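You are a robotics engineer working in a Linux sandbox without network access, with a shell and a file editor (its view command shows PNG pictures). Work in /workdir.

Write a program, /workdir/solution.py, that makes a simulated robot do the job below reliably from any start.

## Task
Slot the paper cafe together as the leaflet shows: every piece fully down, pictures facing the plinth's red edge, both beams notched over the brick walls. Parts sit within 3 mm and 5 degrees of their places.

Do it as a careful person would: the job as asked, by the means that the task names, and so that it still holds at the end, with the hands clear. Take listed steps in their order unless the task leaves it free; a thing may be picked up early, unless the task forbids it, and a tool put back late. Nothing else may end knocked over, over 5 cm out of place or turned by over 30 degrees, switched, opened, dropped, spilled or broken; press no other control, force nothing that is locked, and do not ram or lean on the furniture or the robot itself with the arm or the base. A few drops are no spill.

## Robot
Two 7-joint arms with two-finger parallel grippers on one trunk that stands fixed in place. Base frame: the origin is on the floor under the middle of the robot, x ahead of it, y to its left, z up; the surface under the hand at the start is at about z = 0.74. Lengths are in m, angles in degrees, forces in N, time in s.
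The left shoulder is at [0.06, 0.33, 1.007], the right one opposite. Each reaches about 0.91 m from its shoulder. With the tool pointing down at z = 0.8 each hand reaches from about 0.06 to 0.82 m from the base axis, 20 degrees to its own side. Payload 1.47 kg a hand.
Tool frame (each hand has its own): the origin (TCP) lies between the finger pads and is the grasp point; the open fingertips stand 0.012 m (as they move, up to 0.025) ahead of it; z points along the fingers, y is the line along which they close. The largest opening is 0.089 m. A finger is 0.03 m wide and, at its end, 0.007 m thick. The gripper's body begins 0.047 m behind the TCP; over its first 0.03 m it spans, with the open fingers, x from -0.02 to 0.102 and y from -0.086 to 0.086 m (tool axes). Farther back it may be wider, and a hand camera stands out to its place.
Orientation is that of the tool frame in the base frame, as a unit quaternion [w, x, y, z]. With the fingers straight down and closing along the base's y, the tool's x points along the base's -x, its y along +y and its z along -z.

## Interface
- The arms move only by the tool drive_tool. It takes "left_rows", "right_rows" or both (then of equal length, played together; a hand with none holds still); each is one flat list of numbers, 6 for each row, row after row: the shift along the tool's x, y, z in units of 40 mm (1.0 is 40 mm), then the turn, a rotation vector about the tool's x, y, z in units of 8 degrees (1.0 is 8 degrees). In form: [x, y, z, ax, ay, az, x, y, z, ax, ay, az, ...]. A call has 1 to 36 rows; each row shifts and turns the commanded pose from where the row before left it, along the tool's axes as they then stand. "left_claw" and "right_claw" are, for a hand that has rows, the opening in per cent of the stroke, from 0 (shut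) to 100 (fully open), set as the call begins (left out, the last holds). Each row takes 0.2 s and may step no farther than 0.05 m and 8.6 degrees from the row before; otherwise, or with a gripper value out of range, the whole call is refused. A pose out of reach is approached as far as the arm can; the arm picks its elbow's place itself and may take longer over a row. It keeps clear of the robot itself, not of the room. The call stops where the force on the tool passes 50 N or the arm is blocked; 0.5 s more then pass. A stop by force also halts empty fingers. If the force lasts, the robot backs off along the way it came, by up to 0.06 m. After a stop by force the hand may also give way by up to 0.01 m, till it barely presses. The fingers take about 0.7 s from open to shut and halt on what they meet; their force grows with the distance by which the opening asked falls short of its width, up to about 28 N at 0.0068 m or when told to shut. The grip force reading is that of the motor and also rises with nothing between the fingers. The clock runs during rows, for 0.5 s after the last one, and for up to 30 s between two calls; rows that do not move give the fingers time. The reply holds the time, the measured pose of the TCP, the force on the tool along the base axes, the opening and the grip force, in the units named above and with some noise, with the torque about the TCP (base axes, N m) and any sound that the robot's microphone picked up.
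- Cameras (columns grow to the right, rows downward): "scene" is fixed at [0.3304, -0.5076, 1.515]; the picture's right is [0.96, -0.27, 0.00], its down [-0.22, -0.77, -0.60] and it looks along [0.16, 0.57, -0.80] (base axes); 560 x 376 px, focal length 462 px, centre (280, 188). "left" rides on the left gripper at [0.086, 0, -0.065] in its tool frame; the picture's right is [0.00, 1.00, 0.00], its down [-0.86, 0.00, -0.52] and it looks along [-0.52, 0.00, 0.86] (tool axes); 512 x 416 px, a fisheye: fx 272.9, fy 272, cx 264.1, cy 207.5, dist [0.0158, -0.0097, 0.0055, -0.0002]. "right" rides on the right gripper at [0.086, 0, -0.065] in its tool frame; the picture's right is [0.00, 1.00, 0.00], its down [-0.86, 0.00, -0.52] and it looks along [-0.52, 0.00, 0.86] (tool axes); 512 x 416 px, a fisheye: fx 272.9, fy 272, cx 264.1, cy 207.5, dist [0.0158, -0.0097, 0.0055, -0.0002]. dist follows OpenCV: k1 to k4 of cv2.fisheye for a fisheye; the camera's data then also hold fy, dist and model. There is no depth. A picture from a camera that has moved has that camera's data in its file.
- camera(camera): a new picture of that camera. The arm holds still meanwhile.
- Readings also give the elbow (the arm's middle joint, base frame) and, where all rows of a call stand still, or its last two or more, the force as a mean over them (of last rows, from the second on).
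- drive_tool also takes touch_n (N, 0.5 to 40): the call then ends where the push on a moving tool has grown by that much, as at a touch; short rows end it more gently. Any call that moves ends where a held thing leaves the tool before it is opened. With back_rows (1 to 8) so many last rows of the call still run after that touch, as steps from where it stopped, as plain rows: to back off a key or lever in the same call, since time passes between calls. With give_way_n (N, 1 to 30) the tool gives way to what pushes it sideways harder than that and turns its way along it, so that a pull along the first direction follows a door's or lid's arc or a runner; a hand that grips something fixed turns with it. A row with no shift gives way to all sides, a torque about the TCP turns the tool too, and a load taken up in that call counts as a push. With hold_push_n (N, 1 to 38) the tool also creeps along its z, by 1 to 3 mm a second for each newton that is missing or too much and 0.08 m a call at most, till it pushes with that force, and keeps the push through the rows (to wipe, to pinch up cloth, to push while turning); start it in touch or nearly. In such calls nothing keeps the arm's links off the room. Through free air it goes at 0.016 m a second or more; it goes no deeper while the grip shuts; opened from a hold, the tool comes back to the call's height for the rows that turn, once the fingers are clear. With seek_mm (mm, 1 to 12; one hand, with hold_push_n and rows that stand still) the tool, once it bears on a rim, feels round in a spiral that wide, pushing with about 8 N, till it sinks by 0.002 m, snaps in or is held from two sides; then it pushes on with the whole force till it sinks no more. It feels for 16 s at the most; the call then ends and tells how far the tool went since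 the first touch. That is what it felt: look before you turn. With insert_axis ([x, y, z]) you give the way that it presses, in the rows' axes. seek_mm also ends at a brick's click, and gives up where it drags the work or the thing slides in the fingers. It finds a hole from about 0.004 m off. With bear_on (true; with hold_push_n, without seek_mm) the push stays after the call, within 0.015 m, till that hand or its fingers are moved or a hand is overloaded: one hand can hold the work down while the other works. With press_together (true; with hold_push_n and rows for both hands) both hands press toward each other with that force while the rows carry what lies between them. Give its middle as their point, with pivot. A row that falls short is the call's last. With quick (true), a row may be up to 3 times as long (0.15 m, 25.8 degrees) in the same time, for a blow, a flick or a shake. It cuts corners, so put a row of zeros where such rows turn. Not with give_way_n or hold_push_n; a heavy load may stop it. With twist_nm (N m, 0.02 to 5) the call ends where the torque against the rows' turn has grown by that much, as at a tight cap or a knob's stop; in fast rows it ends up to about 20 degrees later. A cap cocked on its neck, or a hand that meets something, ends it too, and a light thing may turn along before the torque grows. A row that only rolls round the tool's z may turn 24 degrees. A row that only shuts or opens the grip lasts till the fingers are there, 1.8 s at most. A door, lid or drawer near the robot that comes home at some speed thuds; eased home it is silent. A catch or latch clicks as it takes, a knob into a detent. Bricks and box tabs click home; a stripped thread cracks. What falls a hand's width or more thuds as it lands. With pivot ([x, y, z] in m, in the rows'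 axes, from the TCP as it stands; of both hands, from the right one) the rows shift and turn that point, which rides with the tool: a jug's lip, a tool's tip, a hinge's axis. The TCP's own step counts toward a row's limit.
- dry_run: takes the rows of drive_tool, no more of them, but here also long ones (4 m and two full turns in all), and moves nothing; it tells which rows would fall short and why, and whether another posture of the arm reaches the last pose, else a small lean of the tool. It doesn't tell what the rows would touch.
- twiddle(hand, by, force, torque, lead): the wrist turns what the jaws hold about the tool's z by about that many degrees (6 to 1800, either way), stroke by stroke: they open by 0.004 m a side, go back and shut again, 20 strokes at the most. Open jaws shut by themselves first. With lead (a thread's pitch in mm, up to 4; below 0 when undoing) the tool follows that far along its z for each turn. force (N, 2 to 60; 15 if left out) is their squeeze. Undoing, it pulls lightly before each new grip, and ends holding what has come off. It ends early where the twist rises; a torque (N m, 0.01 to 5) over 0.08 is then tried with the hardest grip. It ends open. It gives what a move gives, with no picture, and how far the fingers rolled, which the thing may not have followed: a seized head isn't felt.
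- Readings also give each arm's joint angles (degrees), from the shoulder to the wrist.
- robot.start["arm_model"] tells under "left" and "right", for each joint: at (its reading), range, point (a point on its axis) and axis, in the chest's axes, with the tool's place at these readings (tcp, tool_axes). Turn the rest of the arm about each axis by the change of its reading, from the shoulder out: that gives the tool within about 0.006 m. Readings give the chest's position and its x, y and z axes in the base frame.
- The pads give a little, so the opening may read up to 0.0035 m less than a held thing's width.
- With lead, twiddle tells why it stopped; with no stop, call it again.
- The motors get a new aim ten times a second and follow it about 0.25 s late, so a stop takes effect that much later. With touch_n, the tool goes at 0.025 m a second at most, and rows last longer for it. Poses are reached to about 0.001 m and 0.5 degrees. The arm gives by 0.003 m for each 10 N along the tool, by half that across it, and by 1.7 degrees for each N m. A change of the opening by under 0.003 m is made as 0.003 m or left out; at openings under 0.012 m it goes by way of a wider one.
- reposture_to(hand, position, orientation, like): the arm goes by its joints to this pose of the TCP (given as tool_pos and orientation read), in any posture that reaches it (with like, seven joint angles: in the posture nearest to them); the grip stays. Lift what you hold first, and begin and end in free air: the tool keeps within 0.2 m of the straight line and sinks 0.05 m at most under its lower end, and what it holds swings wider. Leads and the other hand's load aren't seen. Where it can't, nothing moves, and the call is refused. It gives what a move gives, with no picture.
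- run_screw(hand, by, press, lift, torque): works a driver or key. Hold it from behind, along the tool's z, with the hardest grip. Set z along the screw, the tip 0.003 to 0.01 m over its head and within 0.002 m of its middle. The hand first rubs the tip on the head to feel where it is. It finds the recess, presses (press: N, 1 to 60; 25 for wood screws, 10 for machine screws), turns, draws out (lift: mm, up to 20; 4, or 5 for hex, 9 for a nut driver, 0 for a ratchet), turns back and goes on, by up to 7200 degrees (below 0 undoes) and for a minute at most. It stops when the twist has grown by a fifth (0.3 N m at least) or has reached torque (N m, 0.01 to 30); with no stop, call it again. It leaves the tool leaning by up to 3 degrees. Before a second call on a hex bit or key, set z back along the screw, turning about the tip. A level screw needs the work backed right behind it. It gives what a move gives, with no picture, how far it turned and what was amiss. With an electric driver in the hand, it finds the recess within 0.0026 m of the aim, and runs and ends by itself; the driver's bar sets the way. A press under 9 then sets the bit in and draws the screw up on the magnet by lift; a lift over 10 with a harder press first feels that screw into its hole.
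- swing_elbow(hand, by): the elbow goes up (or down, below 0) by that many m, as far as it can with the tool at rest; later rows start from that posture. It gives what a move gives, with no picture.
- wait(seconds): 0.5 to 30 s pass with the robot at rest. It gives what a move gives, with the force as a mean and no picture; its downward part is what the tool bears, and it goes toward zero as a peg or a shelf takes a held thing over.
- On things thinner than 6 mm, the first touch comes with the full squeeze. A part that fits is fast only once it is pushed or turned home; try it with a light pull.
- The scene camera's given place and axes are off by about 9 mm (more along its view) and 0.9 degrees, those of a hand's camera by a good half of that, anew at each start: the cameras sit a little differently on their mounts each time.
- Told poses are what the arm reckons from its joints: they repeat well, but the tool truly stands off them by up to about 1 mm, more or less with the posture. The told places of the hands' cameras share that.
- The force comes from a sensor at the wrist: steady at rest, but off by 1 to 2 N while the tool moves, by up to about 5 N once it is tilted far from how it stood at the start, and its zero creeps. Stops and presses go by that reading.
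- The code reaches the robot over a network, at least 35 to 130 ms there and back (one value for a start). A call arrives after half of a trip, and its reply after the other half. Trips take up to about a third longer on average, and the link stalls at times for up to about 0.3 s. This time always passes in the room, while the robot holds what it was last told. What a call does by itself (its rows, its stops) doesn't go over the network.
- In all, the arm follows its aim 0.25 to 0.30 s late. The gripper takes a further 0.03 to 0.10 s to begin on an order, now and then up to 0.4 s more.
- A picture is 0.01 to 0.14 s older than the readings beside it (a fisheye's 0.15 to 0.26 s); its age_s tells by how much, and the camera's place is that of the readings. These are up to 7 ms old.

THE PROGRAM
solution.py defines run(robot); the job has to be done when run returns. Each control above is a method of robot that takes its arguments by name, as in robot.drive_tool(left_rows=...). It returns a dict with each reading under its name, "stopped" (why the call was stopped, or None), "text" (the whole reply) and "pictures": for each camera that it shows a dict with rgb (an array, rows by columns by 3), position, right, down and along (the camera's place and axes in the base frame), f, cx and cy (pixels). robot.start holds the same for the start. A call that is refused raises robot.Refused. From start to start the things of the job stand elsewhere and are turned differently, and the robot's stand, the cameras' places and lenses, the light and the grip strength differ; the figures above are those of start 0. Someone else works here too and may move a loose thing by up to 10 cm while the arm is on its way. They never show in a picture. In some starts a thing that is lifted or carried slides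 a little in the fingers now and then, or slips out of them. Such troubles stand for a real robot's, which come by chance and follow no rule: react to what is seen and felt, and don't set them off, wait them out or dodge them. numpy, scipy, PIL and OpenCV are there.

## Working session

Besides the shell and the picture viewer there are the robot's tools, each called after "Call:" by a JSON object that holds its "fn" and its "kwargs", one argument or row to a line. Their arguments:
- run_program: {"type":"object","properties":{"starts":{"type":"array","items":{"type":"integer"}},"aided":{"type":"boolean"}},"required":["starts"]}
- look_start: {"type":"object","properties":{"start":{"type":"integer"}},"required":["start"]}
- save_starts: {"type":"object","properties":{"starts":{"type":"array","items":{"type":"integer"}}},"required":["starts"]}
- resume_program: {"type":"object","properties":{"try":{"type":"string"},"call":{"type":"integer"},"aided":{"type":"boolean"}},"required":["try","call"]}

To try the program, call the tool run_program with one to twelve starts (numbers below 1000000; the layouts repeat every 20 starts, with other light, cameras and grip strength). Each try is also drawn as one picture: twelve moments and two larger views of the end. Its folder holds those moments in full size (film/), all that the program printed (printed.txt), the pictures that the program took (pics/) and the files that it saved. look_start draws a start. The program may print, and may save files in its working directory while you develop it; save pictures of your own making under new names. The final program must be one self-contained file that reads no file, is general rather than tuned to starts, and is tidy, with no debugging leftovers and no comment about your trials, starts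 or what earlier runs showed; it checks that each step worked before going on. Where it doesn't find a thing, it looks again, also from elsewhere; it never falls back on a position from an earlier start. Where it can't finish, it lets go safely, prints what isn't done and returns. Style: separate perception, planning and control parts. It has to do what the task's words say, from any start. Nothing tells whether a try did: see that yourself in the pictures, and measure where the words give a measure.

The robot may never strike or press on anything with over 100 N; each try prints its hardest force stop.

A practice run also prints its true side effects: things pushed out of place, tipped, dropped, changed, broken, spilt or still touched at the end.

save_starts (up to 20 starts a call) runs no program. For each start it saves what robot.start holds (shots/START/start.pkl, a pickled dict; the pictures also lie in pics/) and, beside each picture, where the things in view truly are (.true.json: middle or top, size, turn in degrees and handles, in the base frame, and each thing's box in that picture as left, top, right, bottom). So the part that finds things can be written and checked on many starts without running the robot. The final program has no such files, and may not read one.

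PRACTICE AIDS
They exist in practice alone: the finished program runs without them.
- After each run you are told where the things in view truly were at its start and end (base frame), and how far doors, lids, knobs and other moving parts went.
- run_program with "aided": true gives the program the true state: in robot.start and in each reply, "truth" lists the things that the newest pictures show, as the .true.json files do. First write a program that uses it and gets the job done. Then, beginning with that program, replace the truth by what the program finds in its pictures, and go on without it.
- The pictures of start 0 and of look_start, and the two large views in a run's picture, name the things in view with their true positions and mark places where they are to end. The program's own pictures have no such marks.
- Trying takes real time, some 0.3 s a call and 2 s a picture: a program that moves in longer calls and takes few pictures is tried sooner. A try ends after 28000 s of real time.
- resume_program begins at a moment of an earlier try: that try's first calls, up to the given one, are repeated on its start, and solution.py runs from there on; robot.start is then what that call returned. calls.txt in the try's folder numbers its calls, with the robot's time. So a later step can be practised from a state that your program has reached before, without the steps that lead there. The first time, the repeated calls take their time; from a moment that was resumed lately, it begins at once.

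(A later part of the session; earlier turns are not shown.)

```bash
cd /workdir; sed -n 281,540p src/6_job.py
```

```text
        return sure

    @staticmethod
    def check(piece, views):
        """Sights a piece at its seat: fully down, unless the pictures fit clearly better otherwise."""
        seat = piece.nearest_seat()
        down = find_near(piece.art, views, seat, (1 if piece.art.tab else 6, 0, 0, LEAN, 0, 0))
        free = find_near(piece.art, views, [down.pose, seat @ shift(y=4)], (2, 3, 0, LEAN, 0, 4), slack=2)
        return down if down.gain > free.gain - 0.04 * free.cover else free

    def examine(self, piece, observer):
        """Sees how a piece stands in its seat. Anything amiss is seen from two sides before it is believed."""
        seat, views = piece.nearest_seat(), []
        while len(views) < 3:
            views.append(self.observe_piece(observer, piece, seat, 170, earlier=views))
            found = self.check(piece, views)
            if found.sure(0.06, 0.66 - 0.08 * len(views)):
                piece.pose = found.pose
                if len(views) > 1 or piece.seated():
                    return
        piece.lose(seat)
        raise Setback(f'the {piece.name} is not to be seen in its seat')

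    # Handling

    def free_arms(self):
        return [arm for arm in self.arms if not arm.held]

    def choose_grasp(self, piece, arms):
        """A piece that can't be grasped where it lies, or keeps being missed there, is pushed along first."""
        choice = self.planner.grasp(arms, piece) if len(piece.failed_grasps) < TRIES else None
        if choice:
            return choice
        pose, piece.failed_grasps = piece.pose, []
        plan = None if piece.in_slot() else self.planner.push(arms, piece)
        try:
            if plan:
                arm, tool, step = plan
                self.park(arm.other)
                self.go(arm, shift(z=HOVER) @ tool, 0)
                arm.push(tool, step)
                pose = frame(step) @ pose
        finally:
            piece.lose(pose)
        raise Setback('it had to be pushed along' if plan else 'no hand can get at it')

    def look_before_taking(self, arm, piece, grasp):
        """Makes sure that a piece still stands in its rail, and sees exactly where."""
        place, views = piece.upright(), []
        while len(views) < 2:
            views.append(self.observe_piece(arm, piece, place, 130, gap=grasp.gap, earlier=views,
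                                            near=approach(place @ grasp.tool, grasp)[0]))
            found = find_near(piece.art, views, place, (12, 0, 3, LEAN, 0, 0))
            if found.sure():
                piece.pose = found.pose
                return
        piece.lose(place)
        raise Setback('it is no longer where it stood')

    def take(self, piece):
        """Closes a hand on a piece, and returns that arm and its grasp."""
        arm, grasp = self.choose_grasp(piece, self.free_arms())
        self.park(arm.other)
        if piece.in_rail():
            self.look_before_taking(arm, piece, grasp)
            arm, grasp = self.choose_grasp(piece, [arm])
        pose, tool, upright = piece.pose, piece.pose @ grasp.tool, piece.upright() @ grasp.tool
        before = approach(tool, grasp)[0]
        piece.failed_grasps.append(tool)
        if not self.travel(arm, before, grasp.gap):
            self.go(arm, before @ shift(z=-STANDOFF / 2), grasp.gap)
            arm.drive([before], 10)
        piece.lose(pose)
        if arm.close_in(tool, grasp):
            if apart(tool, upright)[1] > 0.5 and not grasp.pitch:
                arm.drive([upright @ inv(tool) @ arm.pose], 5)
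            if arm.close_on(piece, grasp.grip, grasp.width):
                return arm, grasp
        arm.set_gap(grasp.gap)
        arm.step_by(-(grasp.bite + 15) * tool[:3, 2], 10)
        raise Setback('the fingers missed it')

    def fetch(self, piece):
        """Picks a piece up. A pinched one is lifted so high that it hangs free even if it swings."""
        arm, grasp = self.take(piece)
        low, high = shift(z=np.array([TAB_DEPTH + 2, LIFT + arm.pinching * grasp.lever])) @ inv(arm.kit) @ arm.aim
        arm.drive([low, within_reach(arm.shoulder, high)], (5, 10))
        piece.failed_grasps.clear()

    def reseat(self, piece):
        """Brings a piece home that rides high or askew in its seat."""
        seat, (arm, _) = piece.nearest_seat(), self.take(piece)
        arm.lower(seat, [shift(y=max((inv(seat) @ arm.load)[1, 3], 1)), shift(y=-4)], 1.3, 7)
        self.let_go(arm, seat)

    def let_go(self, arm, seat):
        """Releases a seated piece, and has the other camera see how it stands."""
        piece = arm.held
        piece.pose, piece.failed_grasps = seat, []
        arm.release(RELEASE_GAP)
        arm.step_by((0, 0, TAB_DEPTH + HOVER), 15)
        self.examine(piece, arm if arm.other.held else arm.other)

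    def place(self, arm, seat):
        """Carries the held piece over its seat, sees how it hangs, and puts it in."""
        piece, hover = arm.held, shift(z=arm.held.depth + HOVER) @ seat
        tops = None if piece.art.tab else self.wall_tops(arm.other, seat)
        if apart(hover, arm.load)[0] > 30:
            self.park(arm.other)
        self.go(arm, hover @ arm.grip)
        self.measure_grip(arm)
        if not (arm.insert(seat) if piece.art.tab else arm.straddle(seat, tops)):
            arm.step_by((0, 0, (hover - arm.load)[2, 3]), 10)
            raise Setback('it does not go in')
        self.let_go(arm, seat)

    def wall_tops(self, observer, seat):
        """Sees how far the brick walls' tops stand off along a beam's seat, beginning at the beam's right end."""
        tops, holder = [], observer.other
        if holder.pose[1, 3] * observer.side > 100:
            self.park(holder)
        for wall in sorted(self.brick_walls(), key=lambda wall: -(inv(seat) @ wall.seat)[0, 3]):
            self.examine(wall, observer)
            top = shift(y=wall.art.height - NOTCH_DEPTH)
            tops.append((wall.pose @ top - wall.nearest_seat() @ top)[:3, 3] @ seat[:3, 0])
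        return tops

    def hand_over(self, giver):
        """Passes a piece to the other hand, which takes it in a way that can seat it."""
        taker, piece = giver.other, giver.held
        self.park(taker)
        for gives, takes in itertools.islice(self.planner.meetings(giver, taker), 15):
            if taker.can_follow([takes @ shift(z=-STANDOFF), takes]) and self.travel(giver, gives):
                break
        else:
            self.set_down(giver)
            raise Setback('the hands cannot meet')
        self.measure_grip(giver, near=takes @ shift(z=-STANDOFF))
        pose, grasps = giver.load, self.planner.takeover(giver)
        cost = grasps.cost + strain(taker.shoulder, pose @ grasps.tool) + apart(takes, pose @ grasps.tool)[1] / 40
        for i in cheapest(cost, 6):
            grasp = pick_out(grasps, i)
            if self.travel(taker, pose @ grasp.tool @ shift(z=-STANDOFF), HANDOVER_GAP):
                break
        else:
            raise Setback('the other hand cannot get at it')
        before = taker.pose
        taker.drive([approach(pose @ grasp.tool, grasp)[0]], 15)
        if not (taker.close_in(pose @ grasp.tool, grasp) and taker.close_on(piece, grasp.grip, THICKNESS)):
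            taker.drive([before], 10, HANDOVER_GAP)
            raise Setback('the other hand missed it')
        giver.release(min(giver.gap + 12, FULL_GAP))
        giver.step_by(-STANDOFF * giver.pose[:3, 2], 15)

    def set_down(self, arm):
        """Lowers the held piece onto a free part of the board until it touches, and lets go."""
        self.park(arm.other)
        for _ in range(2):
            places = itertools.islice(self.planner.resting_places(arm), 20)
            if any(self.travel(arm, shift(z=HOVER) @ tool) for tool in places):
                break
            self.park(arm)
        arm.step_by((0, 0, TABLE_TOP - arm.pose[2, 3]), 3, touch=4, pressing=True)
        arm.held.lose(arm.load)
        arm.release(min(arm.gap + 12, FULL_GAP))
        arm.drive([arm.pose @ shift(z=-LIFT), shift(z=HOVER) @ arm.pose @ shift(z=-LIFT)], 15)

    # The order of work

    def use_hold(self, arm):
        """Seats the piece in a hand. If this hold can't do that, it is handed over; failing that, it is laid down."""
        (cost,), (seat,) = self.planner.seating(arm, arm.held, arm.grip[None], -1.5)
        seatings, arm.tries = TRIES * np.isfinite(cost), arm.tries + 1
        if arm.gap < arm.width - 6 or arm.tries > seatings + TRIES:
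            self.set_down(arm)
        elif arm.tries > seatings:
            self.hand_over(arm)
        else:
            self.place(arm, seat)

    def advance(self, piece):
        """Takes the next step that brings a piece towards its seat."""
        if holder := next((arm for arm in self.arms if arm.held is piece), None):
            self.use_hold(holder)
        elif piece.pose is None:
            self.search(piece)
        elif piece.in_slot() or self.under_beam(piece):
            self.reseat(piece)
        else:
            self.fetch(piece)

    def attempt(self, step, piece):
        piece.attempts += 1
        try:
            step(piece)
        except (Setback, self.robot.Refused) as reason:
            print(f'{piece.name}: {reason}')

    def needs_work(self, piece):
        borne = piece.art.tab or all(wall.seated() for wall in self.brick_walls())
        return borne and not piece.seated() and piece.attempts < ATTEMPTS

    def inspect(self, pieces):
        """Looks pieces over once more, in case later steps have disturbed them."""
        views, points = [], vector(*combinations((-50, 10, 60), (-70, 0, 70), (20, 90)))
        for arm in self.arms:
            self.park(arm.other)
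            views.append(self.observe(arm, None, points, [unit(np.array([-1, 0.35 * arm.side, 0.6]))], (230, 300)))
        for piece in list(filter(Piece.seated, pieces)):
            for view in views:
                view.expect(self.scene.drawn(piece))
            found = self.check(piece, views)
            if found.cover > 0.15 and (found.likeness < 0.35 or not piece.near_seat(found.pose, 2.2, 4.5)):
                self.attempt(partial(self.examine, observer=arm), piece)

    def assemble(self, pieces):
        while piece := next(filter(self.needs_work, pieces), None):
            self.attempt(self.advance, piece)
            for arm in self.arms:
                if arm.held and arm.held.attempts >= ATTEMPTS:
                    self.set_down(arm)

    def prepare(self):
        for arm in sorted(self.arms, key=lambda arm: arm.read('joint angles')[6]):
            arm.unfold()
        self.locate_kit()
        self.survey()

    def build(self):
        """The inside is finished and checked first, as the brick walls and the beams shut it in."""
        self.prepare()
        first_wall = self.scene.pieces.index(self.brick_walls()[0])
        for first, last in ((0, first_wall), (first_wall, None)):
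            self.assemble(self.scene.pieces[:last])
            self.inspect(self.scene.pieces[first:last])
            self.assemble(self.scene.pieces[:last])

    def finish(self):
        """Empties the hands, takes them clear and tells what is left undone."""
        for arm in self.arms:
            try:
                if arm.held:
                    self.set_down(arm)
                self.park(arm)
            except (Setback, self.robot.Refused) as reason:
                print(f'The {arm.name} hand may not be clear: {reason}')
        undone = [piece.name for piece in self.scene.pieces if not piece.near_seat(piece.pose, 3, 5)]
        print('Not in place: ' + ', '.join(undone) if undone else 'The cafe is built.')


def run(robot):
    builder = Builder(robot)
    try:
        builder.build()
    except (Setback, robot.Refused) as reason:
        print(f'Cannot go on: {reason}')
    builder.finish()
```

Call:
{"fn": "run_program", "kwargs": {
  "starts": [62,63,64,65,66,67]
}}

```text
start 62: the program ran to its end; ended at 820 s after 442 calls; force stops 0; side effects: none; picture: runs/034_start62/film.png
truly, at the start (base frame, m): espresso machine cutout middle [0.45, -0.165, 0.787], turned -90.0 degrees; dresser cutout middle [0.45, -0.255, 0.79], turned -90.0 degrees; counter cutout middle [0.45, 0.265, 0.781], turned -90.0 degrees; pot plant cutout middle [0.45, 0.17, 0.783], turned -90.0 degrees; red chair cutout middle [0.375, -0.155, 0.778], turned -90.0 degrees; round table cutout middle [0.375, 0.3, 0.776], turned -90.0 degrees; blue chair cutout middle [0.375, 0.17, 0.778], turned -90.0 degrees; flower box cutout middle [0.375, -0.26, 0.771], turned -90.0 degrees; chalkboard cutout middle [0.375, 0.232, 0.775], turned -90.0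 degrees; striped wall cutout middle [0.547, 0.01, 0.807], turned -90.0 degrees; brick wall cutout middle [0.54, 0.232, 0.807], turned -90.0 degrees; brick wall cutout middle [0.54, -0.212, 0.807], turned -90.0 degrees; bunting beam cutout middle [0.31, 0.232, 0.764], turned -90.0 degrees; awning beam cutout middle [0.31, -0.212, 0.77], turned -90.0 degrees; chequered plinth middle [0.42, 0.01, 0.759], turned -90.0 degrees; blue project board middle [0.425, 0.01, 0.751], turned -90.0 degrees
truly, at the end (base frame, m): espresso machine cutout middle [0.46, 0.046, 0.792], turned -91.0 degrees; dresser cutout middle [0.458, -0.024, 0.795], turned -91.0 degrees; counter cutout middle [0.432, 0.031, 0.785], turned -91.0 degrees; pot plant cutout middle [0.431, -0.042, 0.788], turned -91.0 degrees; red chair cutout middle [0.404, 0.043, 0.783], turned -90.0 degrees; round table cutout middle [0.403, 0.008, 0.78], turned -91.0 degrees; blue chair cutout middle [0.403, -0.027, 0.783], turned -91.0 degrees; flower box cutout middle [0.371, 0.061, 0.776], turned -90.0 degrees; chalkboard cutout middle [0.37, -0.044, 0.78], turned -91.0 degrees; striped wall cutout middle [0.487, 0.01, 0.811], turned -91.0 degrees; brick wall cutout middle [0.424, 0.09, 0.811], turned 179.0 degrees; brick wall cutout middle [0.422, -0.07, 0.811], turned 179.0 degrees; bunting beam cutout middle [0.462, 0.01, 0.86], turned -91.0 degrees; awning beam cutout middle [0.383, 0.011, 0.866], turned -91.0 degrees
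The cafe is built.

start 63: the program ran to its end; ended at 887 s after 501 calls; force stops 0; side effects: none; picture: runs/034_start63/film.png
truly, at the start (base frame, m): espresso machine cutout middle [0.45, -0.265, 0.787], turned -90.0 degrees; dresser cutout middle [0.45, -0.355, 0.79], turned -90.0 degrees; counter cutout middle [0.45, 0.165, 0.781], turned -90.0 degrees; pot plant cutout middle [0.45, 0.07, 0.783], turned -90.0 degrees; red chair cutout middle [0.375, -0.255, 0.778], turned -90.0 degrees; round table cutout middle [0.375, 0.2, 0.776], turned -90.0 degrees; blue chair cutout middle [0.375, 0.07, 0.778], turned -90.0 degrees; flower box cutout middle [0.375, -0.36, 0.771], turned -90.0 degrees; chalkboard cutout middle [0.375, 0.132, 0.775], turned -90.0 degrees; striped wall cutout middle [0.547, -0.09, 0.807], turned -90.0 degrees; brick wall cutout middle [0.54, 0.132, 0.807], turned -90.0 degrees; brick wall cutout middle [0.54, -0.312, 0.807], turned -90.0 degrees; bunting beam cutout middle [0.31, 0.132, 0.764], turned -90.0 degrees; awning beam cutout middle [0.31, -0.312, 0.77], turned -90.0 degrees; chequered plinth middle [0.42, -0.09, 0.759], turned -90.0 degrees; blue project board middle [0.425, -0.09, 0.751], turned -90.0 degrees
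truly, at the end (base frame, m): espresso machine cutout middle [0.459, -0.054, 0.792], turned -90.0 degrees; dresser cutout middle [0.46, -0.124, 0.795], turned -90.0 degrees; counter cutout middle [0.431, -0.071, 0.785], turned -90.0 degrees; pot plant cutout middle [0.432, -0.143, 0.788], turned -90.0 degrees; red chair cutout middle [0.403, -0.058, 0.783], turned -90.0 degrees; round table cutout middle [0.403, -0.092, 0.78], turned -90.0 degrees; blue chair cutout middle [0.403, -0.127, 0.783], turned -90.0 degrees; flower box cutout middle [0.37, -0.04, 0.776], turned -90.0 degrees; chalkboard cutout middle [0.37, -0.145, 0.78], turned -90.0 degrees; striped wall cutout middle [0.484, -0.09, 0.811], turned -90.0 degrees; brick wall cutout middle [0.422, -0.01, 0.811], turned -180.0 degrees; brick wall cutout middle [0.423, -0.17, 0.811], turned -180.0 degrees; bunting beam cutout middle [0.463, -0.09, 0.86], turned -90.0 degrees; awning beam cutout middle [0.383, -0.09, 0.866], turned -90.0 degrees; chequered plinth middle [0.422, -0.09, 0.759], turned -90.0 degrees; blue project board middle [0.427, -0.09, 0.751], turned -90.0 degrees
counter: it does not go in
The cafe is built.

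start 64: the program ran to its end; ended at 758 s after 428 calls; force stops 0; side effects: none; picture: runs/034_start64/film.png
truly, at the start (base frame, m): espresso machine cutout middle [0.55, -0.115, 0.787], turned -90.0 degrees; dresser cutout middle [0.55, -0.205, 0.79], turned -90.0 degrees; counter cutout middle [0.55, 0.315, 0.781], turned -90.0 degrees; pot plant cutout middle [0.55, 0.22, 0.783], turned -90.0 degrees; red chair cutout middle [0.475, -0.105, 0.778], turned -90.0 degrees; round table cutout middle [0.475, 0.35, 0.776], turned -90.0 degrees; blue chair cutout middle [0.475, 0.22, 0.778], turned -90.0 degrees; flower box cutout middle [0.475, -0.21, 0.771], turned -90.0 degrees; chalkboard cutout middle [0.475, 0.282, 0.775], turned -90.0 degrees; striped wall cutout middle [0.647, 0.06, 0.807], turned -90.0 degrees; brick wall cutout middle [0.64, 0.282, 0.807], turned -90.0 degrees; brick wall cutout middle [0.64, -0.162, 0.807], turned -90.0 degrees; bunting beam cutout middle [0.41, 0.282, 0.764], turned -90.0 degrees; awning beam cutout middle [0.41, -0.162, 0.77], turned -90.0 degrees; chequered plinth middle [0.52, 0.06, 0.759], turned -90.0 degrees; blue project board middle [0.525, 0.06, 0.751], turned -90.0 degrees
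truly, at the end (base frame, m): espresso machine cutout middle [0.555, 0.097, 0.792], turned -90.0 degrees; dresser cutout middle [0.553, 0.028, 0.795], turned -90.0 degrees; counter cutout middle [0.528, 0.081, 0.785], turned -90.0 degrees; pot plant cutout middle [0.528, 0.009, 0.788], turned -90.0 degrees; red chair cutout middle [0.499, 0.093, 0.783], turned -90.0 degrees; round table cutout middle [0.5, 0.059, 0.78], turned -90.0 degrees; blue chair cutout middle [0.5, 0.024, 0.783], turned -90.0 degrees; flower box cutout middle [0.466, 0.111, 0.776], turned -90.0 degrees; chalkboard cutout middle [0.467, 0.007, 0.78], turned -90.0 degrees; striped wall cutout middle [0.58, 0.061, 0.811], turned -90.0 degrees; brick wall cutout middle [0.518, 0.141, 0.811], turned -180.0 degrees; brick wall cutout middle [0.519, -0.019, 0.811], turned -180.0 degrees; bunting beam cutout middle [0.558, 0.061, 0.86], turned -90.0 degrees; awning beam cutout middle [0.478, 0.061, 0.866], turned -90.0 degrees
The cafe is built.

start 65: the program ran to its end; ended at 878 s after 456 calls; force stops 0; side effects: none; picture: runs/034_start65/film.png
truly, at the start (base frame, m): espresso machine cutout middle [0.55, -0.265, 0.787], turned -90.0 degrees; dresser cutout middle [0.55, -0.355, 0.79], turned -90.0 degrees; counter cutout middle [0.55, 0.165, 0.781], turned -90.0 degrees; pot plant cutout middle [0.55, 0.07, 0.783], turned -90.0 degrees; red chair cutout middle [0.475, -0.255, 0.778], turned -90.0 degrees; round table cutout middle [0.475, 0.2, 0.776], turned -90.0 degrees; blue chair cutout middle [0.475, 0.07, 0.778], turned -90.0 degrees; flower box cutout middle [0.475, -0.36, 0.771], turned -90.0 degrees; chalkboard cutout middle [0.475, 0.132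, 0.775], turned -90.0 degrees; striped wall cutout middle [0.647, -0.09, 0.807], turned -90.0 degrees; brick wall cutout middle [0.64, 0.132, 0.807], turned -90.0 degrees; brick wall cutout middle [0.64, -0.312, 0.807], turned -90.0 degrees; bunting beam cutout middle [0.41, 0.132, 0.764], turned -90.0 degrees; awning beam cutout middle [0.41, -0.312, 0.77], turned -90.0 degrees; chequered plinth middle [0.52, -0.09, 0.759], turned -90.0 degrees; blue project board middle [0.525, -0.09, 0.751], turned -90.0 degrees
truly, at the end (base frame, m): espresso machine cutout middle [0.557, -0.054, 0.792], turned -90.0 degrees; dresser cutout middle [0.557, -0.123, 0.795], turned -90.0 degrees; counter cutout middle [0.53, -0.07, 0.785], turned -90.0 degrees; pot plant cutout middle [0.53, -0.142, 0.788], turned -90.0 degrees; red chair cutout middle [0.502, -0.057, 0.783], turned -90.0 degrees; round table cutout middle [0.502, -0.092, 0.78], turned -90.0 degrees; blue chair cutout middle [0.502, -0.127, 0.783], turned -90.0 degrees; flower box cutout middle [0.469, -0.04, 0.776], turned -90.0 degrees; chalkboard cutout middle [0.469, -0.144, 0.78], turned -90.0 degrees; striped wall cutout middle [0.585, -0.09, 0.811], turned -90.0 degrees; brick wall cutout middle [0.521, -0.01, 0.811], turned -180.0 degrees; brick wall cutout middle [0.521, -0.17, 0.811], turned -180.0 degrees; bunting beam cutout middle [0.561, -0.09, 0.86], turned -90.0 degrees; awning beam cutout middle [0.481, -0.09, 0.866], turned -90.0 degrees; chequered plinth middle [0.521, -0.09, 0.759], turned -90.0 degrees
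The cafe is built.

start 66: the program ran to its end; ended at 825 s after 446 calls; force stops 0; side effects: none; picture: runs/034_start66/film.png
truly, at the start (base frame, m): espresso machine cutout middle [0.55, -0.215, 0.787], turned -90.0 degrees; dresser cutout middle [0.55, -0.305, 0.79], turned -90.0 degrees; counter cutout middle [0.55, 0.215, 0.781], turned -90.0 degrees; pot plant cutout middle [0.55, 0.12, 0.783], turned -90.0 degrees; red chair cutout middle [0.475, -0.205, 0.778], turned -90.0 degrees; round table cutout middle [0.475, 0.25, 0.776], turned -90.0 degrees; blue chair cutout middle [0.475, 0.12, 0.778], turned -90.0 degrees; flower box cutout middle [0.475, -0.31, 0.771], turned -90.0 degrees; chalkboard cutout middle [0.475, 0.182, 0.775], turned -90.0 degrees; striped wall cutout middle [0.647, -0.04, 0.807], turned -90.0 degrees; brick wall cutout middle [0.64, 0.182, 0.807], turned -90.0 degrees; brick wall cutout middle [0.64, -0.262, 0.807], turned -90.0 degrees; bunting beam cutout middle [0.41, 0.182, 0.764], turned -90.0 degrees; awning beam cutout middle [0.41, -0.262, 0.77], turned -90.0 degrees; chequered plinth middle [0.52, -0.04, 0.759], turned -90.0 degrees; blue project board middle [0.525, -0.04, 0.751], turned -90.0 degrees
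truly, at the end (base frame, m): espresso machine cutout middle [0.558, -0.004, 0.792], turned -90.0 degrees; dresser cutout middle [0.558, -0.073, 0.795], turned -90.0 degrees; counter cutout middle [0.531, -0.02, 0.785], turned -90.0 degrees; pot plant cutout middle [0.531, -0.092, 0.788], turned -90.0 degrees; red chair cutout middle [0.503, -0.007, 0.783], turned -90.0 degrees; round table cutout middle [0.503, -0.042, 0.78], turned -90.0 degrees; blue chair cutout middle [0.503, -0.076, 0.783], turned -90.0 degrees; flower box cutout middle [0.47, 0.011, 0.776], turned -90.0 degrees; chalkboard cutout middle [0.47, -0.094, 0.78], turned -90.0 degrees; striped wall cutout middle [0.588, -0.039, 0.811], turned -90.0 degrees; brick wall cutout middle [0.522, 0.04, 0.811], turned 0.0 degrees; brick wall cutout middle [0.522, -0.12, 0.811], turned -180.0 degrees; bunting beam cutout middle [0.562, -0.04, 0.86], turned -90.0 degrees; awning beam cutout middle [0.483, -0.04, 0.866], turned -90.0 degrees
The cafe is built.

start 67: the program ran to its end; ended at 979 s after 527 calls; force stops 0; side effects: none; picture: runs/034_start67/film.png
truly, at the start (base frame, m): espresso machine cutout middle [0.6, -0.215, 0.787], turned -90.0 degrees; dresser cutout middle [0.6, -0.305, 0.79], turned -90.0 degrees; counter cutout middle [0.6, 0.215, 0.781], turned -90.0 degrees; pot plant cutout middle [0.6, 0.12, 0.783], turned -90.0 degrees; red chair cutout middle [0.525, -0.205, 0.778], turned -90.0 degrees; round table cutout middle [0.525, 0.25, 0.776], turned -90.0 degrees; blue chair cutout middle [0.525, 0.12, 0.778], turned -90.0 degrees; flower box cutout middle [0.525, -0.31, 0.771], turned -90.0 degrees; chalkboard cutout middle [0.525, 0.182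, 0.775], turned -90.0 degrees; striped wall cutout middle [0.697, -0.04, 0.807], turned -90.0 degrees; brick wall cutout middle [0.69, 0.182, 0.807], turned -90.0 degrees; brick wall cutout middle [0.69, -0.262, 0.807], turned -90.0 degrees; bunting beam cutout middle [0.46, 0.182, 0.764], turned -90.0 degrees; awning beam cutout middle [0.46, -0.262, 0.77], turned -90.0 degrees; chequered plinth middle [0.57, -0.04, 0.759], turned -90.0 degrees; blue project board middle [0.575, -0.04, 0.751], turned -90.0 degrees
truly, at the end (base frame, m): espresso machine cutout middle [0.607, -0.003, 0.792], turned -90.0 degrees; dresser cutout middle [0.609, -0.073, 0.795], turned -90.0 degrees; counter cutout middle [0.58, -0.019, 0.785], turned -90.0 degrees; pot plant cutout middle [0.58, -0.091, 0.788], turned -90.0 degrees; red chair cutout middle [0.552, -0.007, 0.783], turned -90.0 degrees; round table cutout middle [0.552, -0.041, 0.78], turned -90.0 degrees; blue chair cutout middle [0.552, -0.076, 0.783], turned -90.0 degrees; flower box cutout middle [0.519, 0.011, 0.776], turned -90.0 degrees; chalkboard cutout middle [0.519, -0.094, 0.78], turned -90.0 degrees; striped wall cutout middle [0.638, -0.038, 0.811], turned -90.0 degrees; brick wall cutout middle [0.571, 0.041, 0.811], turned 0.0 degrees; brick wall cutout middle [0.572, -0.119, 0.811], turned -180.0 degrees; bunting beam cutout middle [0.611, -0.039, 0.86], turned -90.0 degrees; awning beam cutout middle [0.532, -0.039, 0.866], turned -90.0 degrees
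flower box: it does not go in
flower box: it cannot be made out in the hand
The cafe is built.
```

```bash
cd /workdir; ls runs/034_start67; cat runs/034_start67/printed.txt | head -20; ls runs/034_start67/pics | wc -l
```

```text
calls.txt
film
film.png
pics
printed.txt
solution.py
flower box: it does not go in
flower box: it cannot be made out in the hand
The cafe is built.
212
```

View /workdir/runs/034_start67/film.png

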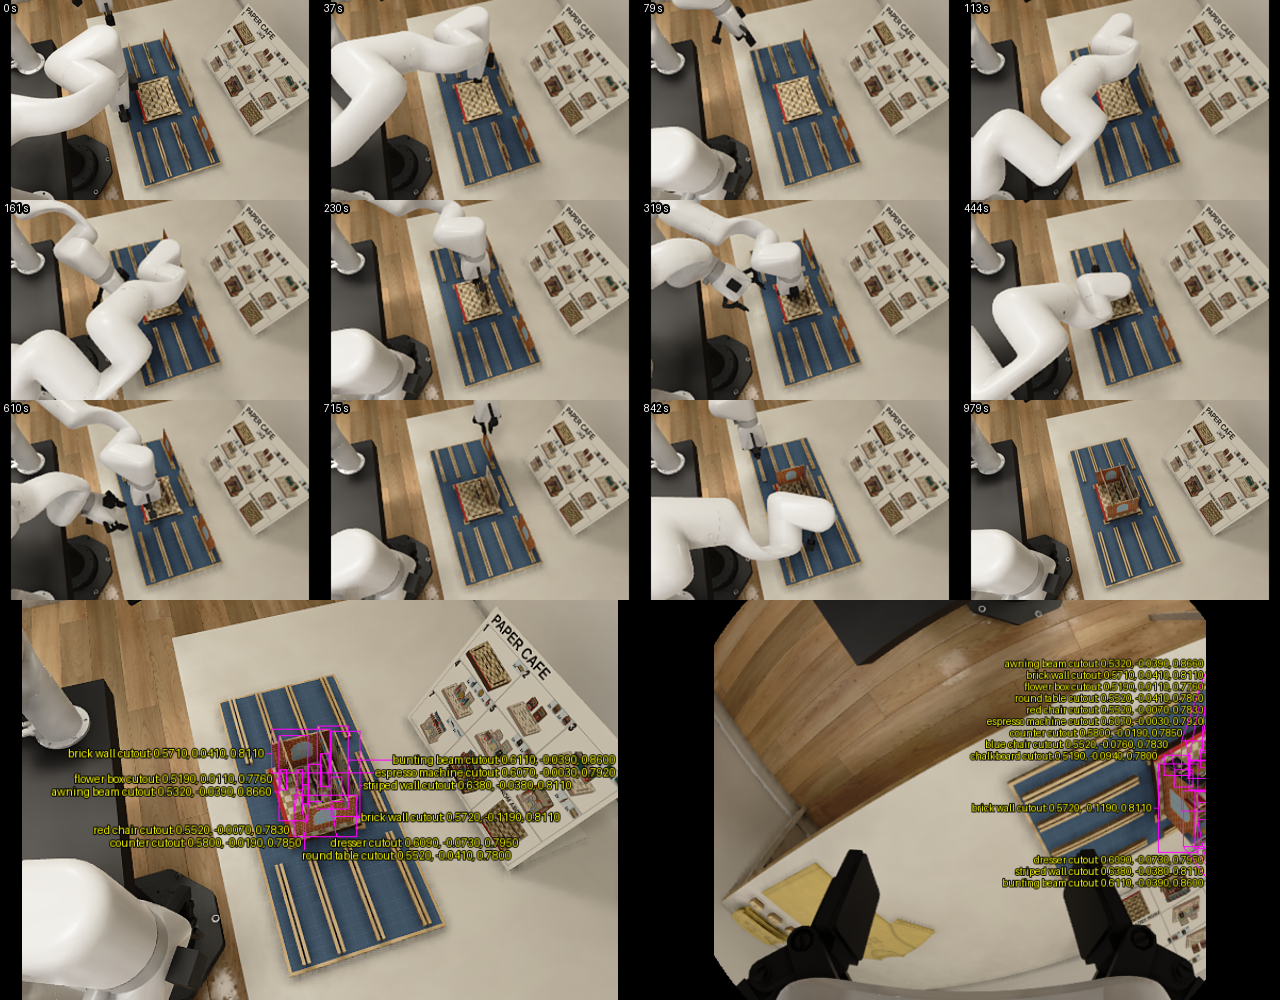

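```bash
cd /workdir; head -c 1500 runs/034_start63/calls.txt; echo; wc -l runs/034_start63/calls.txt; grep -n "touch" runs/034_start63/calls.txt | head -60 | cut -c1-200
```

```text
1 2.3 s reposture_to
2 3.7 s reposture_to
3 5.0 s dry_run
4 7.8 s drive_tool
5 7.9 s camera
6 8.2 s dry_run
7 10.0 s drive_tool
8 10.1 s camera
9 10.4 s dry_run
10 12.8 s drive_tool
11 12.9 s camera
12 13.2 s dry_run
13 14.7 s drive_tool
14 14.7 s camera
15 15.1 s dry_run
16 16.9 s drive_tool
17 16.9 s camera
18 17.2 s dry_run
19 19.7 s drive_tool
20 19.7 s camera
21 20.1 s dry_run
22 22.3 s drive_tool
23 22.4 s camera
24 22.7 s dry_run
25 24.7 s drive_tool
26 24.8 s camera
27 25.1 s dry_run
28 30.6 s drive_tool
29 30.7 s dry_run
30 32.7 s drive_tool
31 32.8 s camera
32 33.1 s dry_run
33 34.9 s drive_tool
34 35.0 s camera
35 35.3 s dry_run
36 37.7 s drive_tool
37 37.8 s camera
38 38.2 s dry_run
39 39.6 s drive_tool
40 39.6 s camera
41 40.0 s dry_run
42 41.8 s drive_tool
43 41.9 s camera
44 42.2 s dry_run
45 44.6 s drive_tool
46 44.7 s camera
47 45.1 s dry_run
48 47.3 s drive_tool
49 47.4 s camera
50 47.7 s dry_run
51 49.7 s drive_tool
52 49.8 s camera
53 50.4 s dry_run
54 56.4 s drive_tool
55 58.4 s drive_tool
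56 58.4 s camera
57 59.0 s dry_run
58 66.9 s drive_tool
59 69.5 s drive_tool
60 69.5 s camera
61 70.0 s dry_run
62 77.8 s drive_tool
63 79.4 s drive_tool
64 79.7 s dry_run
65 82.5 s drive_tool
66 84.5 s drive_tool
67 84.6 s camera
68 85.3 s dry_run
69 87.3 s drive_tool
70 87.3 s camera
71 93.5 s dry_run
72 95.6 s drive_tool
73 95.9 s dry_run
74 98.3 s drive_tool
75 98.4 s camera
76 99.1 s dry_run
77 101.7 s drive_tool
78 101.8 s camera
79 102.2 s dry_run
80 105.3 s driv
501 runs/034_start63/calls.txt
```

```bash
cd /workdir; cat src/3_perception.py
```

```text
# ---------------------------------------------------------------------------------------------
# Perception: pictures are compared with a model of the scene
# ---------------------------------------------------------------------------------------------

OPPONENT = np.float32([[1 / 3, 1, 0.5], [1 / 3, -1, 0.5], [1 / 3, 0, -1]])
PIECE_TOLERANCE, SCENE_TOLERANCE = np.float32([0.24, 0.14, 0.14]), np.float32([0.25, 0.07, 0.08])
SHADE, HUE_LIMIT = np.float32([1, -0.1, -0.05]), 0.06


def tones(rgb):
    """Log brightness and two log hues, so that light and shade only add a constant."""
    return np.log(np.asarray(rgb, np.float32) + 40) @ OPPONENT


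def mismatch(difference, tolerance):
    """From 0 for equal tones to 1 for unrelated ones."""
    squared = np.square(difference) @ tolerance ** -2
    return squared / (squared + 1)


class View:
    """A picture with its lens, the camera's pose, and what is known to lie before that camera."""

    def __init__(self, picture):
        self.rgb = np.asarray(picture['rgb'], np.float32)
        self.focal = np.float32([picture['f'], picture.get('fy', picture['f'])])
        self.centre = np.float32([picture['cx'], picture['cy']])
        self.fisheye = picture.get('model') == 'fisheye'
        self.distortion = np.float32([*picture['dist'][::-1], 1]) if self.fisheye else None
        axes = Rotation.from_matrix(np.column_stack([picture[key] for key in ('right', 'down', 'along')]))
        self.told = frame(np.multiply(picture['position'], 1000), axes.as_rotvec(degrees=True))
        self.pose, self.hands = self.told, []
        self.tones = [tones(cv2.GaussianBlur(self.rgb, (0, 0), blur)) for blur in (0.5, 2.2)]
        self.lit = self.tones[1][..., 0] > np.log(42)
        self.depth = np.float32(1e5) * self.lit
        self.novelty = np.full(self.depth.shape, 0.7, np.float32)

    def pixels(self, points):
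        """Projects points that are given in the camera's frame."""
        radius = np.hypot(points[..., 0], points[..., 1]) + 1e-6
        if self.fisheye:
            angle = np.arctan2(radius, points[..., 2])
            scale = angle * np.polyval(self.distortion, angle * angle) / radius
        else:
            scale = 1 / np.maximum(points[..., 2], 1e-3)
        return points[..., :2] * scale[..., None] * self.focal + self.centre

    def rays(self, pixels):
        """Directions, in the fisheye camera's frame, of pixels."""
        plane = (pixels - self.centre) / self.focal
        radius = angle = norm(plane, axis=-1, keepdims=True) + 1e-9
        for _ in range(3):
            angle = radius / np.polyval(self.distortion, angle * angle)
        return np.concatenate([plane / radius * np.sin(angle), np.cos(angle)], -1)

    def expect(self, scenery):
        """Draws the known scene to learn what it hides and which pixels it does not explain."""
        height, width = self.depth.shape
        rays = self.rays(vector(*np.meshgrid(range(width), range(height)))).reshape(-1, 3) @ self.pose[:3, :3].T
        depth, colours, faces, upward = render([TABLE, *scenery, *self.hands], self.pose[:3, 3], rays)
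        seen, expected, known = self.tones[0].reshape(-1, 3), tones(colours), np.isfinite(colours[:, 0])
        cast = np.median((seen - expected)[known & upward], 0) if (known & upward).sum() > 1000 else 0
        self.tones = [image - np.float32(cast) for image in self.tones]
        seen = self.tones[0].reshape(-1, 3)
        for face in np.unique(faces[known & ~upward]):
            pixels = np.nonzero(faces == face)[0]
            expected[pixels] += np.clip(np.median(seen[pixels] - expected[pixels], 0), (-1, -0.1, -0.1), 0.2)
        spots = self.pose[:3, 3] + depth[:, None] * rays
        table = ~known & (abs(spots - (0, 0, TABLE_TOP)) < (210, 400, 0.1)).all(-1)
        expected[~known] = np.median(seen[table], 0) if table.any() else tones(WHITE)
        seen, expected = self.tones[0], expected.reshape(height, width, 3)
        shadowed = tones(0.55 * np.maximum(np.exp(expected @ inv(OPPONENT)) - 40, 0))
        low, high = cv2.erode(expected, np.ones((5, 5))), cv2.dilate(expected, np.ones((5, 5)))
        depth_of_shadow = np.clip((low - seen)[..., :1] / np.maximum((expected - shadowed)[..., :1], 0.01), 0, 1)
        seen = seen + depth_of_shadow * (expected - shadowed)
        excess = seen - np.clip(seen, low - np.float32([0.03, 0.03, 0.03]), high + np.float32([0.05, 0.03, 0.03]))
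        contrast = cv2.morphologyEx(self.tones[0][..., 0], cv2.MORPH_GRADIENT, np.ones((7, 7)))
        edges = ((high - low)[..., 0] > 0.2) & (cv2.erode(known.reshape(height, width) * 1.0, np.ones((5, 5))) > 0)
        missing = np.clip(1 - 3 * contrast / np.clip((high - low)[..., 0], 1e-3, 0.4), 0, 1) * edges
        self.novelty = np.maximum(mismatch(excess, SCENE_TOLERANCE), missing)
        chequer = (abs(spots - (4, 0, 0)) < (66, 87, 0.01)).all(-1)
        landmarks = edges.ravel() & ~chequer & (abs(spots[:, :2]) < (90, 130)).all(-1)
        self.landmarks = rays[landmarks], self.novelty.ravel()[landmarks]
        self.depth = np.float32(depth.reshape(height, width)) * self.lit
        self.familiar = (known | table).reshape(height, width)

    def misfit(self, loose):
        """The share of the edges round the plinth that don't show where they should, but for those behind solids."""
        rays, novelty = self.landmarks
        bare = render(loose, self.pose[:3, 3], rays)[0] > 1e5
        return novelty[bare].sum() / (bare.sum() + 500)


def lookup(image, pixels, how=cv2.INTER_LINEAR):
    return cv2.remap(image, np.ascontiguousarray(pixels, np.float32), None, how)


def render(solids, origin, rays):
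    """For each ray: how far it goes, the colour (NaN if unpainted) and number of the face it meets,
    and whether that face looks up."""
    depth, colours = np.full(len(rays), 1e6), np.full((len(rays), 3), np.nan)
    faces, upward = np.zeros(len(rays), int), np.zeros(len(rays), bool)
    for number, solid in enumerate(solids):
        towards = solid.pose[:3, 3] - origin
        beyond = towards @ towards - solid.half @ solid.half
        near = np.nonzero(rays @ towards > (np.sqrt(beyond) if beyond > 0 else -np.inf))[0]
        distance, points = strike(solid, origin, rays[near])
        hit = distance < depth[near]
        near, distance, points = near[hit], distance[hit], points[hit]
        paint = np.nan if solid.paint is None else solid.paint
        if callable(paint):
            paint = paint(points * 0.9999)
            hit = np.isfinite(paint[:, 0])
            near, distance, points, paint = near[hit], distance[hit], points[hit], paint[hit]
        axis = (abs(points) - solid.half).argmax(-1)
        depth[near], colours[near], faces[near] = distance, paint, 3 * number + axis
        upward[near] = abs(solid.pose[2, axis]) > 0.9
    return depth, colours, faces, upward


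def overlay(swatch, poses, view):
    """Lays a swatch over a picture at each pose. For each sample: its pixel, its share of the picture (a full
    view from 200 mm counts as one), its tones, and by how much the pixel's tones differ, shade aside."""
    seen = inv(view.pose) @ poses
    facing = -(seen[:, :3, 2] * seen[:, :3, 3]).sum(-1)
    spots = carry(np.float32(seen @ shift(z=np.sign(facing) * swatch.relief)), np.float32(swatch.points))
    pixels, distance = view.pixels(spots), np.sqrt(np.square(spots) @ np.ones(3, np.float32))
    area = np.float32(abs(facing)[:, None] / len(swatch.points)) / distance * (200 / np.maximum(distance, 150)) ** 2
    area *= lookup(view.depth, pixels, cv2.INTER_NEAREST) > distance - 1.5
    expected = tones(swatch.colours)[(facing > 0).astype(int)]
    difference = lookup(view.tones[swatch.soft], pixels) - expected
    inner = (area * swatch.inside)[:, None]
    shade = inner @ difference / (inner.sum(-1, keepdims=True) + 1e-9)
    light = shade[..., :1] * SHADE
    return pixels, area, expected, difference - light - np.clip(shade - light, -HUE_LIMIT, HUE_LIMIT)


def weigh(swatch, poses, views, presumption=0):
    """For each pose: by how much the swatch explains the pixels it covers better than the known scene does,
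    and stands out from those around it. A presumption that the thing is there discounts the known scene."""
    gain = np.zeros(len(poses))
    for view, first in itertools.product(views, range(0, len(poses), 400)):
        pixels, area, _, difference = overlay(swatch, poses[first:first + 400], view)
        wrong, novelty = mismatch(difference, PIECE_TOLERANCE), np.maximum(lookup(view.novelty, pixels), presumption)
        gain[first:first + 400] += (area * np.where(swatch.inside, novelty - wrong, wrong - 0.55)).sum(-1)
    return gain


class Sighting(namedtuple('Sighting', 'pose gain cover likeness')):
    """A fitted pose. Cover tells how much of the thing shows, likeness how well that agrees with its model."""

    def sure(self, least_cover=0.06, least_likeness=0.58):
        return self.likeness > least_likeness and self.gain > 0.06 * self.cover and self.cover > least_cover


def likeness(area, inside, expected, difference):
    """A print is judged by its correlation with the picture, a plain face by its evenness and its outline."""
    inner, outer = (area * part / (area @ part + 1e-9) for part in (inside, ~inside))
    drawn = (expected - inner @ expected) / PIECE_TOLERANCE
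    seen, wrong = drawn + difference / PIECE_TOLERANCE, mismatch(difference, PIECE_TOLERANCE)
    shared, pattern, scatter = (inner @ (a * b).sum(-1) for a, b in ((drawn, seen), (drawn, drawn), (seen, seen)))
    return shared / np.sqrt(pattern * scatter) if pattern > 0.3 else 0.35 + (outer - inner) @ wrong


def sighting(swatch, pose, views, gain):
    overlays = [[part[0] for part in overlay(swatch, pose[None], view)[1:]] for view in views]
    cover = np.array([area @ swatch.inside for area, _, _ in overlays]) + 1e-9
    alike = [likeness(area, swatch.inside, *rest) for area, *rest in overlays]
    return Sighting(pose, gain, cover.sum(), np.average(alike, weights=cover))


def vacant(art, pose, views):
    """Whether the views show the known background where a cutout should be."""
    cover = novelty = 0
    for view in views:
        pixels, area, _, _ = overlay(art.rough, pose[None], view)
        cover, novelty = cover + area.sum(), novelty + (area * lookup(view.novelty, pixels)).sum()
    return cover > 0.25 and novelty < 0.22 * cover


def climb(score, poses, spread, pivot, rounds, brood, keep):
    """Improves the best few poses by ever smaller random steps about a pivot. Returns them, best first."""
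    scores = score(poses)
    best = np.argsort(-scores)[:keep]
    poses, scores = poses[best], scores[best]
    rows = np.arange(len(poses))
    for scale in np.geomspace(1, 0.1, rounds):
        steps = RANDOM.normal(size=(len(poses), brood, 6)) * spread * scale
        trials = poses[:, None] @ pivot @ nudge(steps * (RANDOM.random(steps.shape) < 0.7)) @ inv(pivot)
        tried = score(trials.reshape(-1, 4, 4)).reshape(len(poses), brood)
        winners = tried.argmax(1)
        better = tried[rows, winners] > scores
        poses[better], scores[better] = trials[rows, winners][better], tried[rows, winners][better]
    return poses[np.argsort(-scores)]


def distance_to(solids, points):
    """Distance of points from the nearest solid, negative inside it."""
    nearest = np.full(points.shape[:-1], 50, np.float32)
    for solid in solids:
        beyond = abs(carry(np.float32(inv(solid.pose)), points)) - np.float32(solid.half)
        nearest = np.minimum(nearest, np.maximum(np.maximum(beyond[..., 0], beyond[..., 1]), beyond[..., 2]))
    return nearest


class Matcher:
    """Scores poses of one cutout in some views, less a penalty for those that it can hardly be in."""

    def __init__(self, art, views, penalty, presumption):
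        self.art, self.views, self.penalty, self.presumption = art, views, penalty, presumption

    def score(self, swatch, poses):
        return weigh(swatch, poses, self.views, self.presumption) - len(self.views) * self.penalty(poses)

    def rough(self, poses):
        return self.score(self.art.rough, poses)

    def fine(self, poses):
        return self.score(self.art.fine, poses)

    def polish(self, poses, freedom, pivot):
        """The best of some roughly right poses, fitted closely along the free axes."""
        spread = np.array([1, 1, 1, 2, 2, 1.5]) * (np.asarray(freedom) > 0)
        poses = climb(self.fine, poses, 1.5 * spread, pivot, 8, 16, 4)
        poses = climb(self.fine, poses, 0.7 * spread, pivot, 12, 30, 1)
        return sighting(self.art.fine, poses[0], self.views, self.fine(poses)[0])


def find_near(art, views, guesses, doubt, pivot=np.eye(4), slack=1):
    """Doubt tells how far the guesses may be off along and about each axis of the pivot, slack times that at most."""
    guesses, doubt = np.reshape(guesses, (-1, 4, 4)), np.array(doubt)
    to_first = inv(guesses[0] @ pivot)
    spanned = six_of(to_first @ guesses @ pivot)

    def out_of_bounds(poses):
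        offsets = six_of(to_first @ poses @ pivot)
        excess = np.maximum(spanned.min(0) - offsets, offsets - spanned.max(0)) - slack * doubt - 0.2
        return 0.1 * np.maximum(excess, 0).sum(-1)

    matcher = Matcher(art, views, out_of_bounds, 0.6)
    steps = nudge(RANDOM.uniform(-1, 1, (800 // len(guesses), 1, 6)) * doubt)
    poses = (guesses @ pivot @ steps @ inv(pivot)).reshape(-1, 4, 4)
    poses = climb(matcher.rough, poses, np.minimum(doubt / 2, 4), pivot, 6, 16, 12)
    return matcher.polish(np.concatenate([guesses, poses]), doubt, pivot)


def find_in_rails(art, views, taken):
    """The cutout stands in a rail, beside the solids that are already taken."""
    def overleaning(poses):
        return 0.1 * np.maximum(np.degrees(abs(poses[:, 2, 2])) - LEAN - 1, 0)

    places = np.array([shift(x, y + along, BOARD_TOP) @ STANDING for x, y, half in RAILS
                       for along in np.arange(-half, half, 3)])
    places = places[distance_to(taken, carry(places, art.rough.points)).min(-1) > 0]
    matcher, freedom = Matcher(art, views, overleaning, 0.6), np.array([2, 0, 0, 2, 0, 0])
    return matcher.polish(climb(matcher.rough, places, freedom, np.eye(4), 4, 10, 24), freedom, np.eye(4))


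def unrest(art, poses, supports, slots):
    """How far poses are from resting on the supports, or in a slot, without sinking in or toppling."""
    points = carry(np.float32(poses), np.float32(art.rim))
    distance, lowered = distance_to(supports, points), distance_to(supports, points - np.float32(2 * UP))
    in_slot = distance_to(slots, points) < 1
    distance[in_slot], lowered[in_slot] = THICKNESS / 2, 0
    clear, sunk = np.maximum(distance - 2.5, 0), np.clip(1.2 - distance, 0, 3).mean(-1)
    afloat = (clear + 5 * np.maximum(lowered - distance + 1, 0)).min(-1)
    spread = (points - carry(poses, art.balance)) @ np.float32(COMPASS.T)
    toppling = -(spread - 6 * clear[..., None]).max(1).min(-1) * ~in_slot.any(-1)
    return 0.15 * sunk + 0.008 * np.minimum(afloat, 20) + 0.003 * np.clip(toppling - 3, 0, 30)


def find_anywhere(art, views, supports, slots, around, radius, hints):
    """The cutout may lie in any pose within the radius of a place. Hints are poses that are worth trying."""
    matcher = Matcher(art, views, lambda poses: unrest(art, poses, supports, slots), 0)
    centre, size = art.centre, max(art.width, art.height)
    middles = likely_spots(views, around, radius, size, 9000)
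    poses = frame(middles, Rotation.random(len(middles), RANDOM).as_rotvec(degrees=True))
    heading, flip, *slope = RANDOM.uniform((0, 0, -12, -12), (360, 2, 12, 12), (len(middles) // 3, 4)).T
    poses[::3] = frame(middles[::3], vector(*slope, 0)) @ spin(z=heading) @ spin(y=180 * np.floor(flip))
    poses[1::3] = frame(middles[1::3], vector(*slope, 0)) @ spin(z=heading) @ STANDING
    spread = np.array([size / 10 + 3, size / 10 + 3, 4, 12, 12, 12])
    poses = climb(matcher.rough, poses @ inv(centre), spread, centre, 8, 8, 240)
    poses = distinct(climb(matcher.rough, poses, spread / 2, centre, 8, 16, 60), centre, 6)
    flip, roll = combinations((0, 180), range(0, 360, 90))
    poses = np.array([*poses, hints[0]])[:, None] @ centre @ spin(y=flip) @ spin(z=roll) @ inv(centre)
    poses = distinct(climb(matcher.rough, poses.reshape(-1, 4, 4), spread * 0.6, centre, 14, 16, 56), centre, 6)
    return max((matcher.polish(pose[None], np.ones(6), centre) for pose in [*poses, *hints]), key=attrgetter('gain'))


def likely_spots(views, around, radius, size, count):
    """Random spots, most of them where every view shows something unexplained."""
    steps = np.arange(-radius, radius, 4.0)
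    x, y, z = np.meshgrid(around[0] + steps, around[1] + steps, np.arange(TABLE_TOP, 115, 4.0), indexing='ij')
    spots = vector(x, y, z).reshape(len(steps), -1, 3)
    votes = np.zeros(spots.shape[:2])
    for view in views:
        seen = carry(inv(view.pose), spots)
        pixels = view.pixels(seen)
        in_sight = lookup(view.depth, pixels, cv2.INTER_NEAREST) > norm(seen, axis=-1)
        votes += in_sight * (lookup(cv2.GaussianBlur(view.novelty, (0, 0), size / 12), pixels) - 0.1)
    odds = np.maximum(votes.ravel(), 1e-3) ** 4
    return spots.reshape(-1, 3)[RANDOM.choice(len(odds), count, p=odds / odds.sum())]


def distinct(poses, centre, count):
    kept = [poses[0]]
    for pose in poses:
        distance, angle = apart(np.array(kept) @ centre, pose @ centre)
        if len(kept) < count and ((distance > 8) | (angle > 25)).all():
            kept.append(pose)
    return np.array(kept)


def kit_swatch(solids):
    """Samples of the bare kit as it looks from above, smoothed so that the chequer does not show."""
    x, y = np.meshgrid(np.arange(-140, 151, 2.0), np.arange(-326, 327, 2.0))
    spots = vector(x, y, -1e5).reshape(-1, 3)
    depth, colours, _, _ = render(solids, np.array([0, 0, 1e5]), unit(spots))
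    spots = unit(spots) * depth[:, None] + (0, 0, 1e5)
    colours = cv2.GaussianBlur(colours.reshape(x.shape + (3,)), (0, 0), 1.5).reshape(-1, 3)
    odds = np.where((abs(spots[:, :2]) < (90, 107)).all(-1), 4.0, 1.0)
    chosen = RANDOM.choice(len(spots), 700, p=odds / odds.sum())
    return Swatch(spots[chosen], np.float32([colours[chosen]] * 2), np.ones(len(chosen), bool), 0, True)


def find_kit(swatch, views, guess, reach, turn):
    """The kit's pose within reach and turn of a guess, in the frame that the views are given in."""
    count = int(np.clip(reach * reach * turn / 400, 300, 30000))
    poses = guess @ nudge(RANDOM.uniform(-1, 1, (count, 6)) * (reach, reach, 0, 0, 0, turn))
    sparse = swatch._replace(points=swatch.points[:150], colours=swatch.colours[:, :150], inside=swatch.inside[:150])
    for samples, spread, effort in ((sparse, (15, 15, 0, 0, 0, 6), (6, 12, 80)),
                                    (swatch, (6, 6, 3, 0, 0, 2), (12, 20, 5))):
        poses = climb(lambda tried: weigh(samples, tried, views), poses, np.array(spread), np.eye(4), *effort)
    return sighting(swatch, poses[0], views, weigh(swatch, poses[:1], views)[0])


def chequer_corners(view, kit, reach):
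    """The chequer's corners (on the plinth, in the picture) within reach of where the kit's pose puts them."""
    grain, half, slack = 0.4, 11, int(reach / 0.4)
    signs = np.sign(np.arange(-half, half + 1, dtype=np.float32))
    template = cv2.GaussianBlur(np.outer(signs, signs), (0, 0), 1.5)
    steps = np.arange(-half - slack, half + slack + 1) * grain
    patch, to_camera = vector(*np.meshgrid(steps, steps, indexing='ij'), 0), inv(view.pose) @ kit
    grey, corners, found = view.rgb.mean(-1), [], []
    for i, j in itertools.product(range(-4, 5), range(-5, 6)):
        corner = vector(i, j, 0) * SQUARE
        scores = cv2.matchTemplate(lookup(grey, view.pixels(carry(to_camera, patch + corner))),
                                   template * (-1) ** (i + j), cv2.TM_CCOEFF_NORMED)
        a, b = np.unravel_index(scores.argmax(), scores.shape)
        if scores[a, b] > 0.88 and 0 < min(a, b) and max(a, b) < 2 * slack:
            offset = vector(a + summit(*scores[a - 1:a + 2, b]), b + summit(*scores[a, b - 1:b + 2]), slack)
            corners.append(corner)
            found.append(corner + (offset - slack) * grain)
    return np.reshape(corners, (-1, 3)), view.pixels(carry(to_camera, np.reshape(found, (-1, 3))))


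def summit(before, middle, after):
    return 0.5 * (before - after) / (before - 2 * middle + after - 1e-9)


def fit_plinth(view, kit, doubt, reach):
    """The kit's pose refined on the chequer's corners, or None if too few of them show."""
    for slack in (reach, 1.6):
        corners, pixels = chequer_corners(view, kit, slack)
        if len(corners) < 8:
            return None

        def residuals(steps):
            errors = view.pixels(carry(inv(view.pose) @ kit @ nudge(steps * doubt), corners)) - pixels
            return np.r_[errors.ravel() / 0.2, steps]

        fit = least_squares(residuals, np.zeros(6), loss='soft_l1')
        kit = kit @ nudge(fit.x * doubt)
    return kit if np.median(abs(fit.fun)) < 1.5 else None


def calibrate(mount, kit, sightings):
    """A camera's pose on its hand and the kit's pose, from tool poses and the kit as seen at each."""
    def solution(x):
        return mount @ nudge(x[:6]), kit @ nudge(np.r_[x[6:9], 0, 0, x[9]])

    def residuals(x):
        camera, plinth = solution(x)
        errors = six_of(np.array([inv(plinth) @ tool @ camera @ seen for tool, seen in sightings]))
        return np.r_[(errors / (0.25, 0.25, 0.25, 0.15, 0.15, 0.08)).ravel(), x[:6] / (6, 6, 6, 0.7, 0.7, 0.7)]

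    return solution(least_squares(residuals, np.zeros(10), loss='soft_l1', f_scale=2).x)
```

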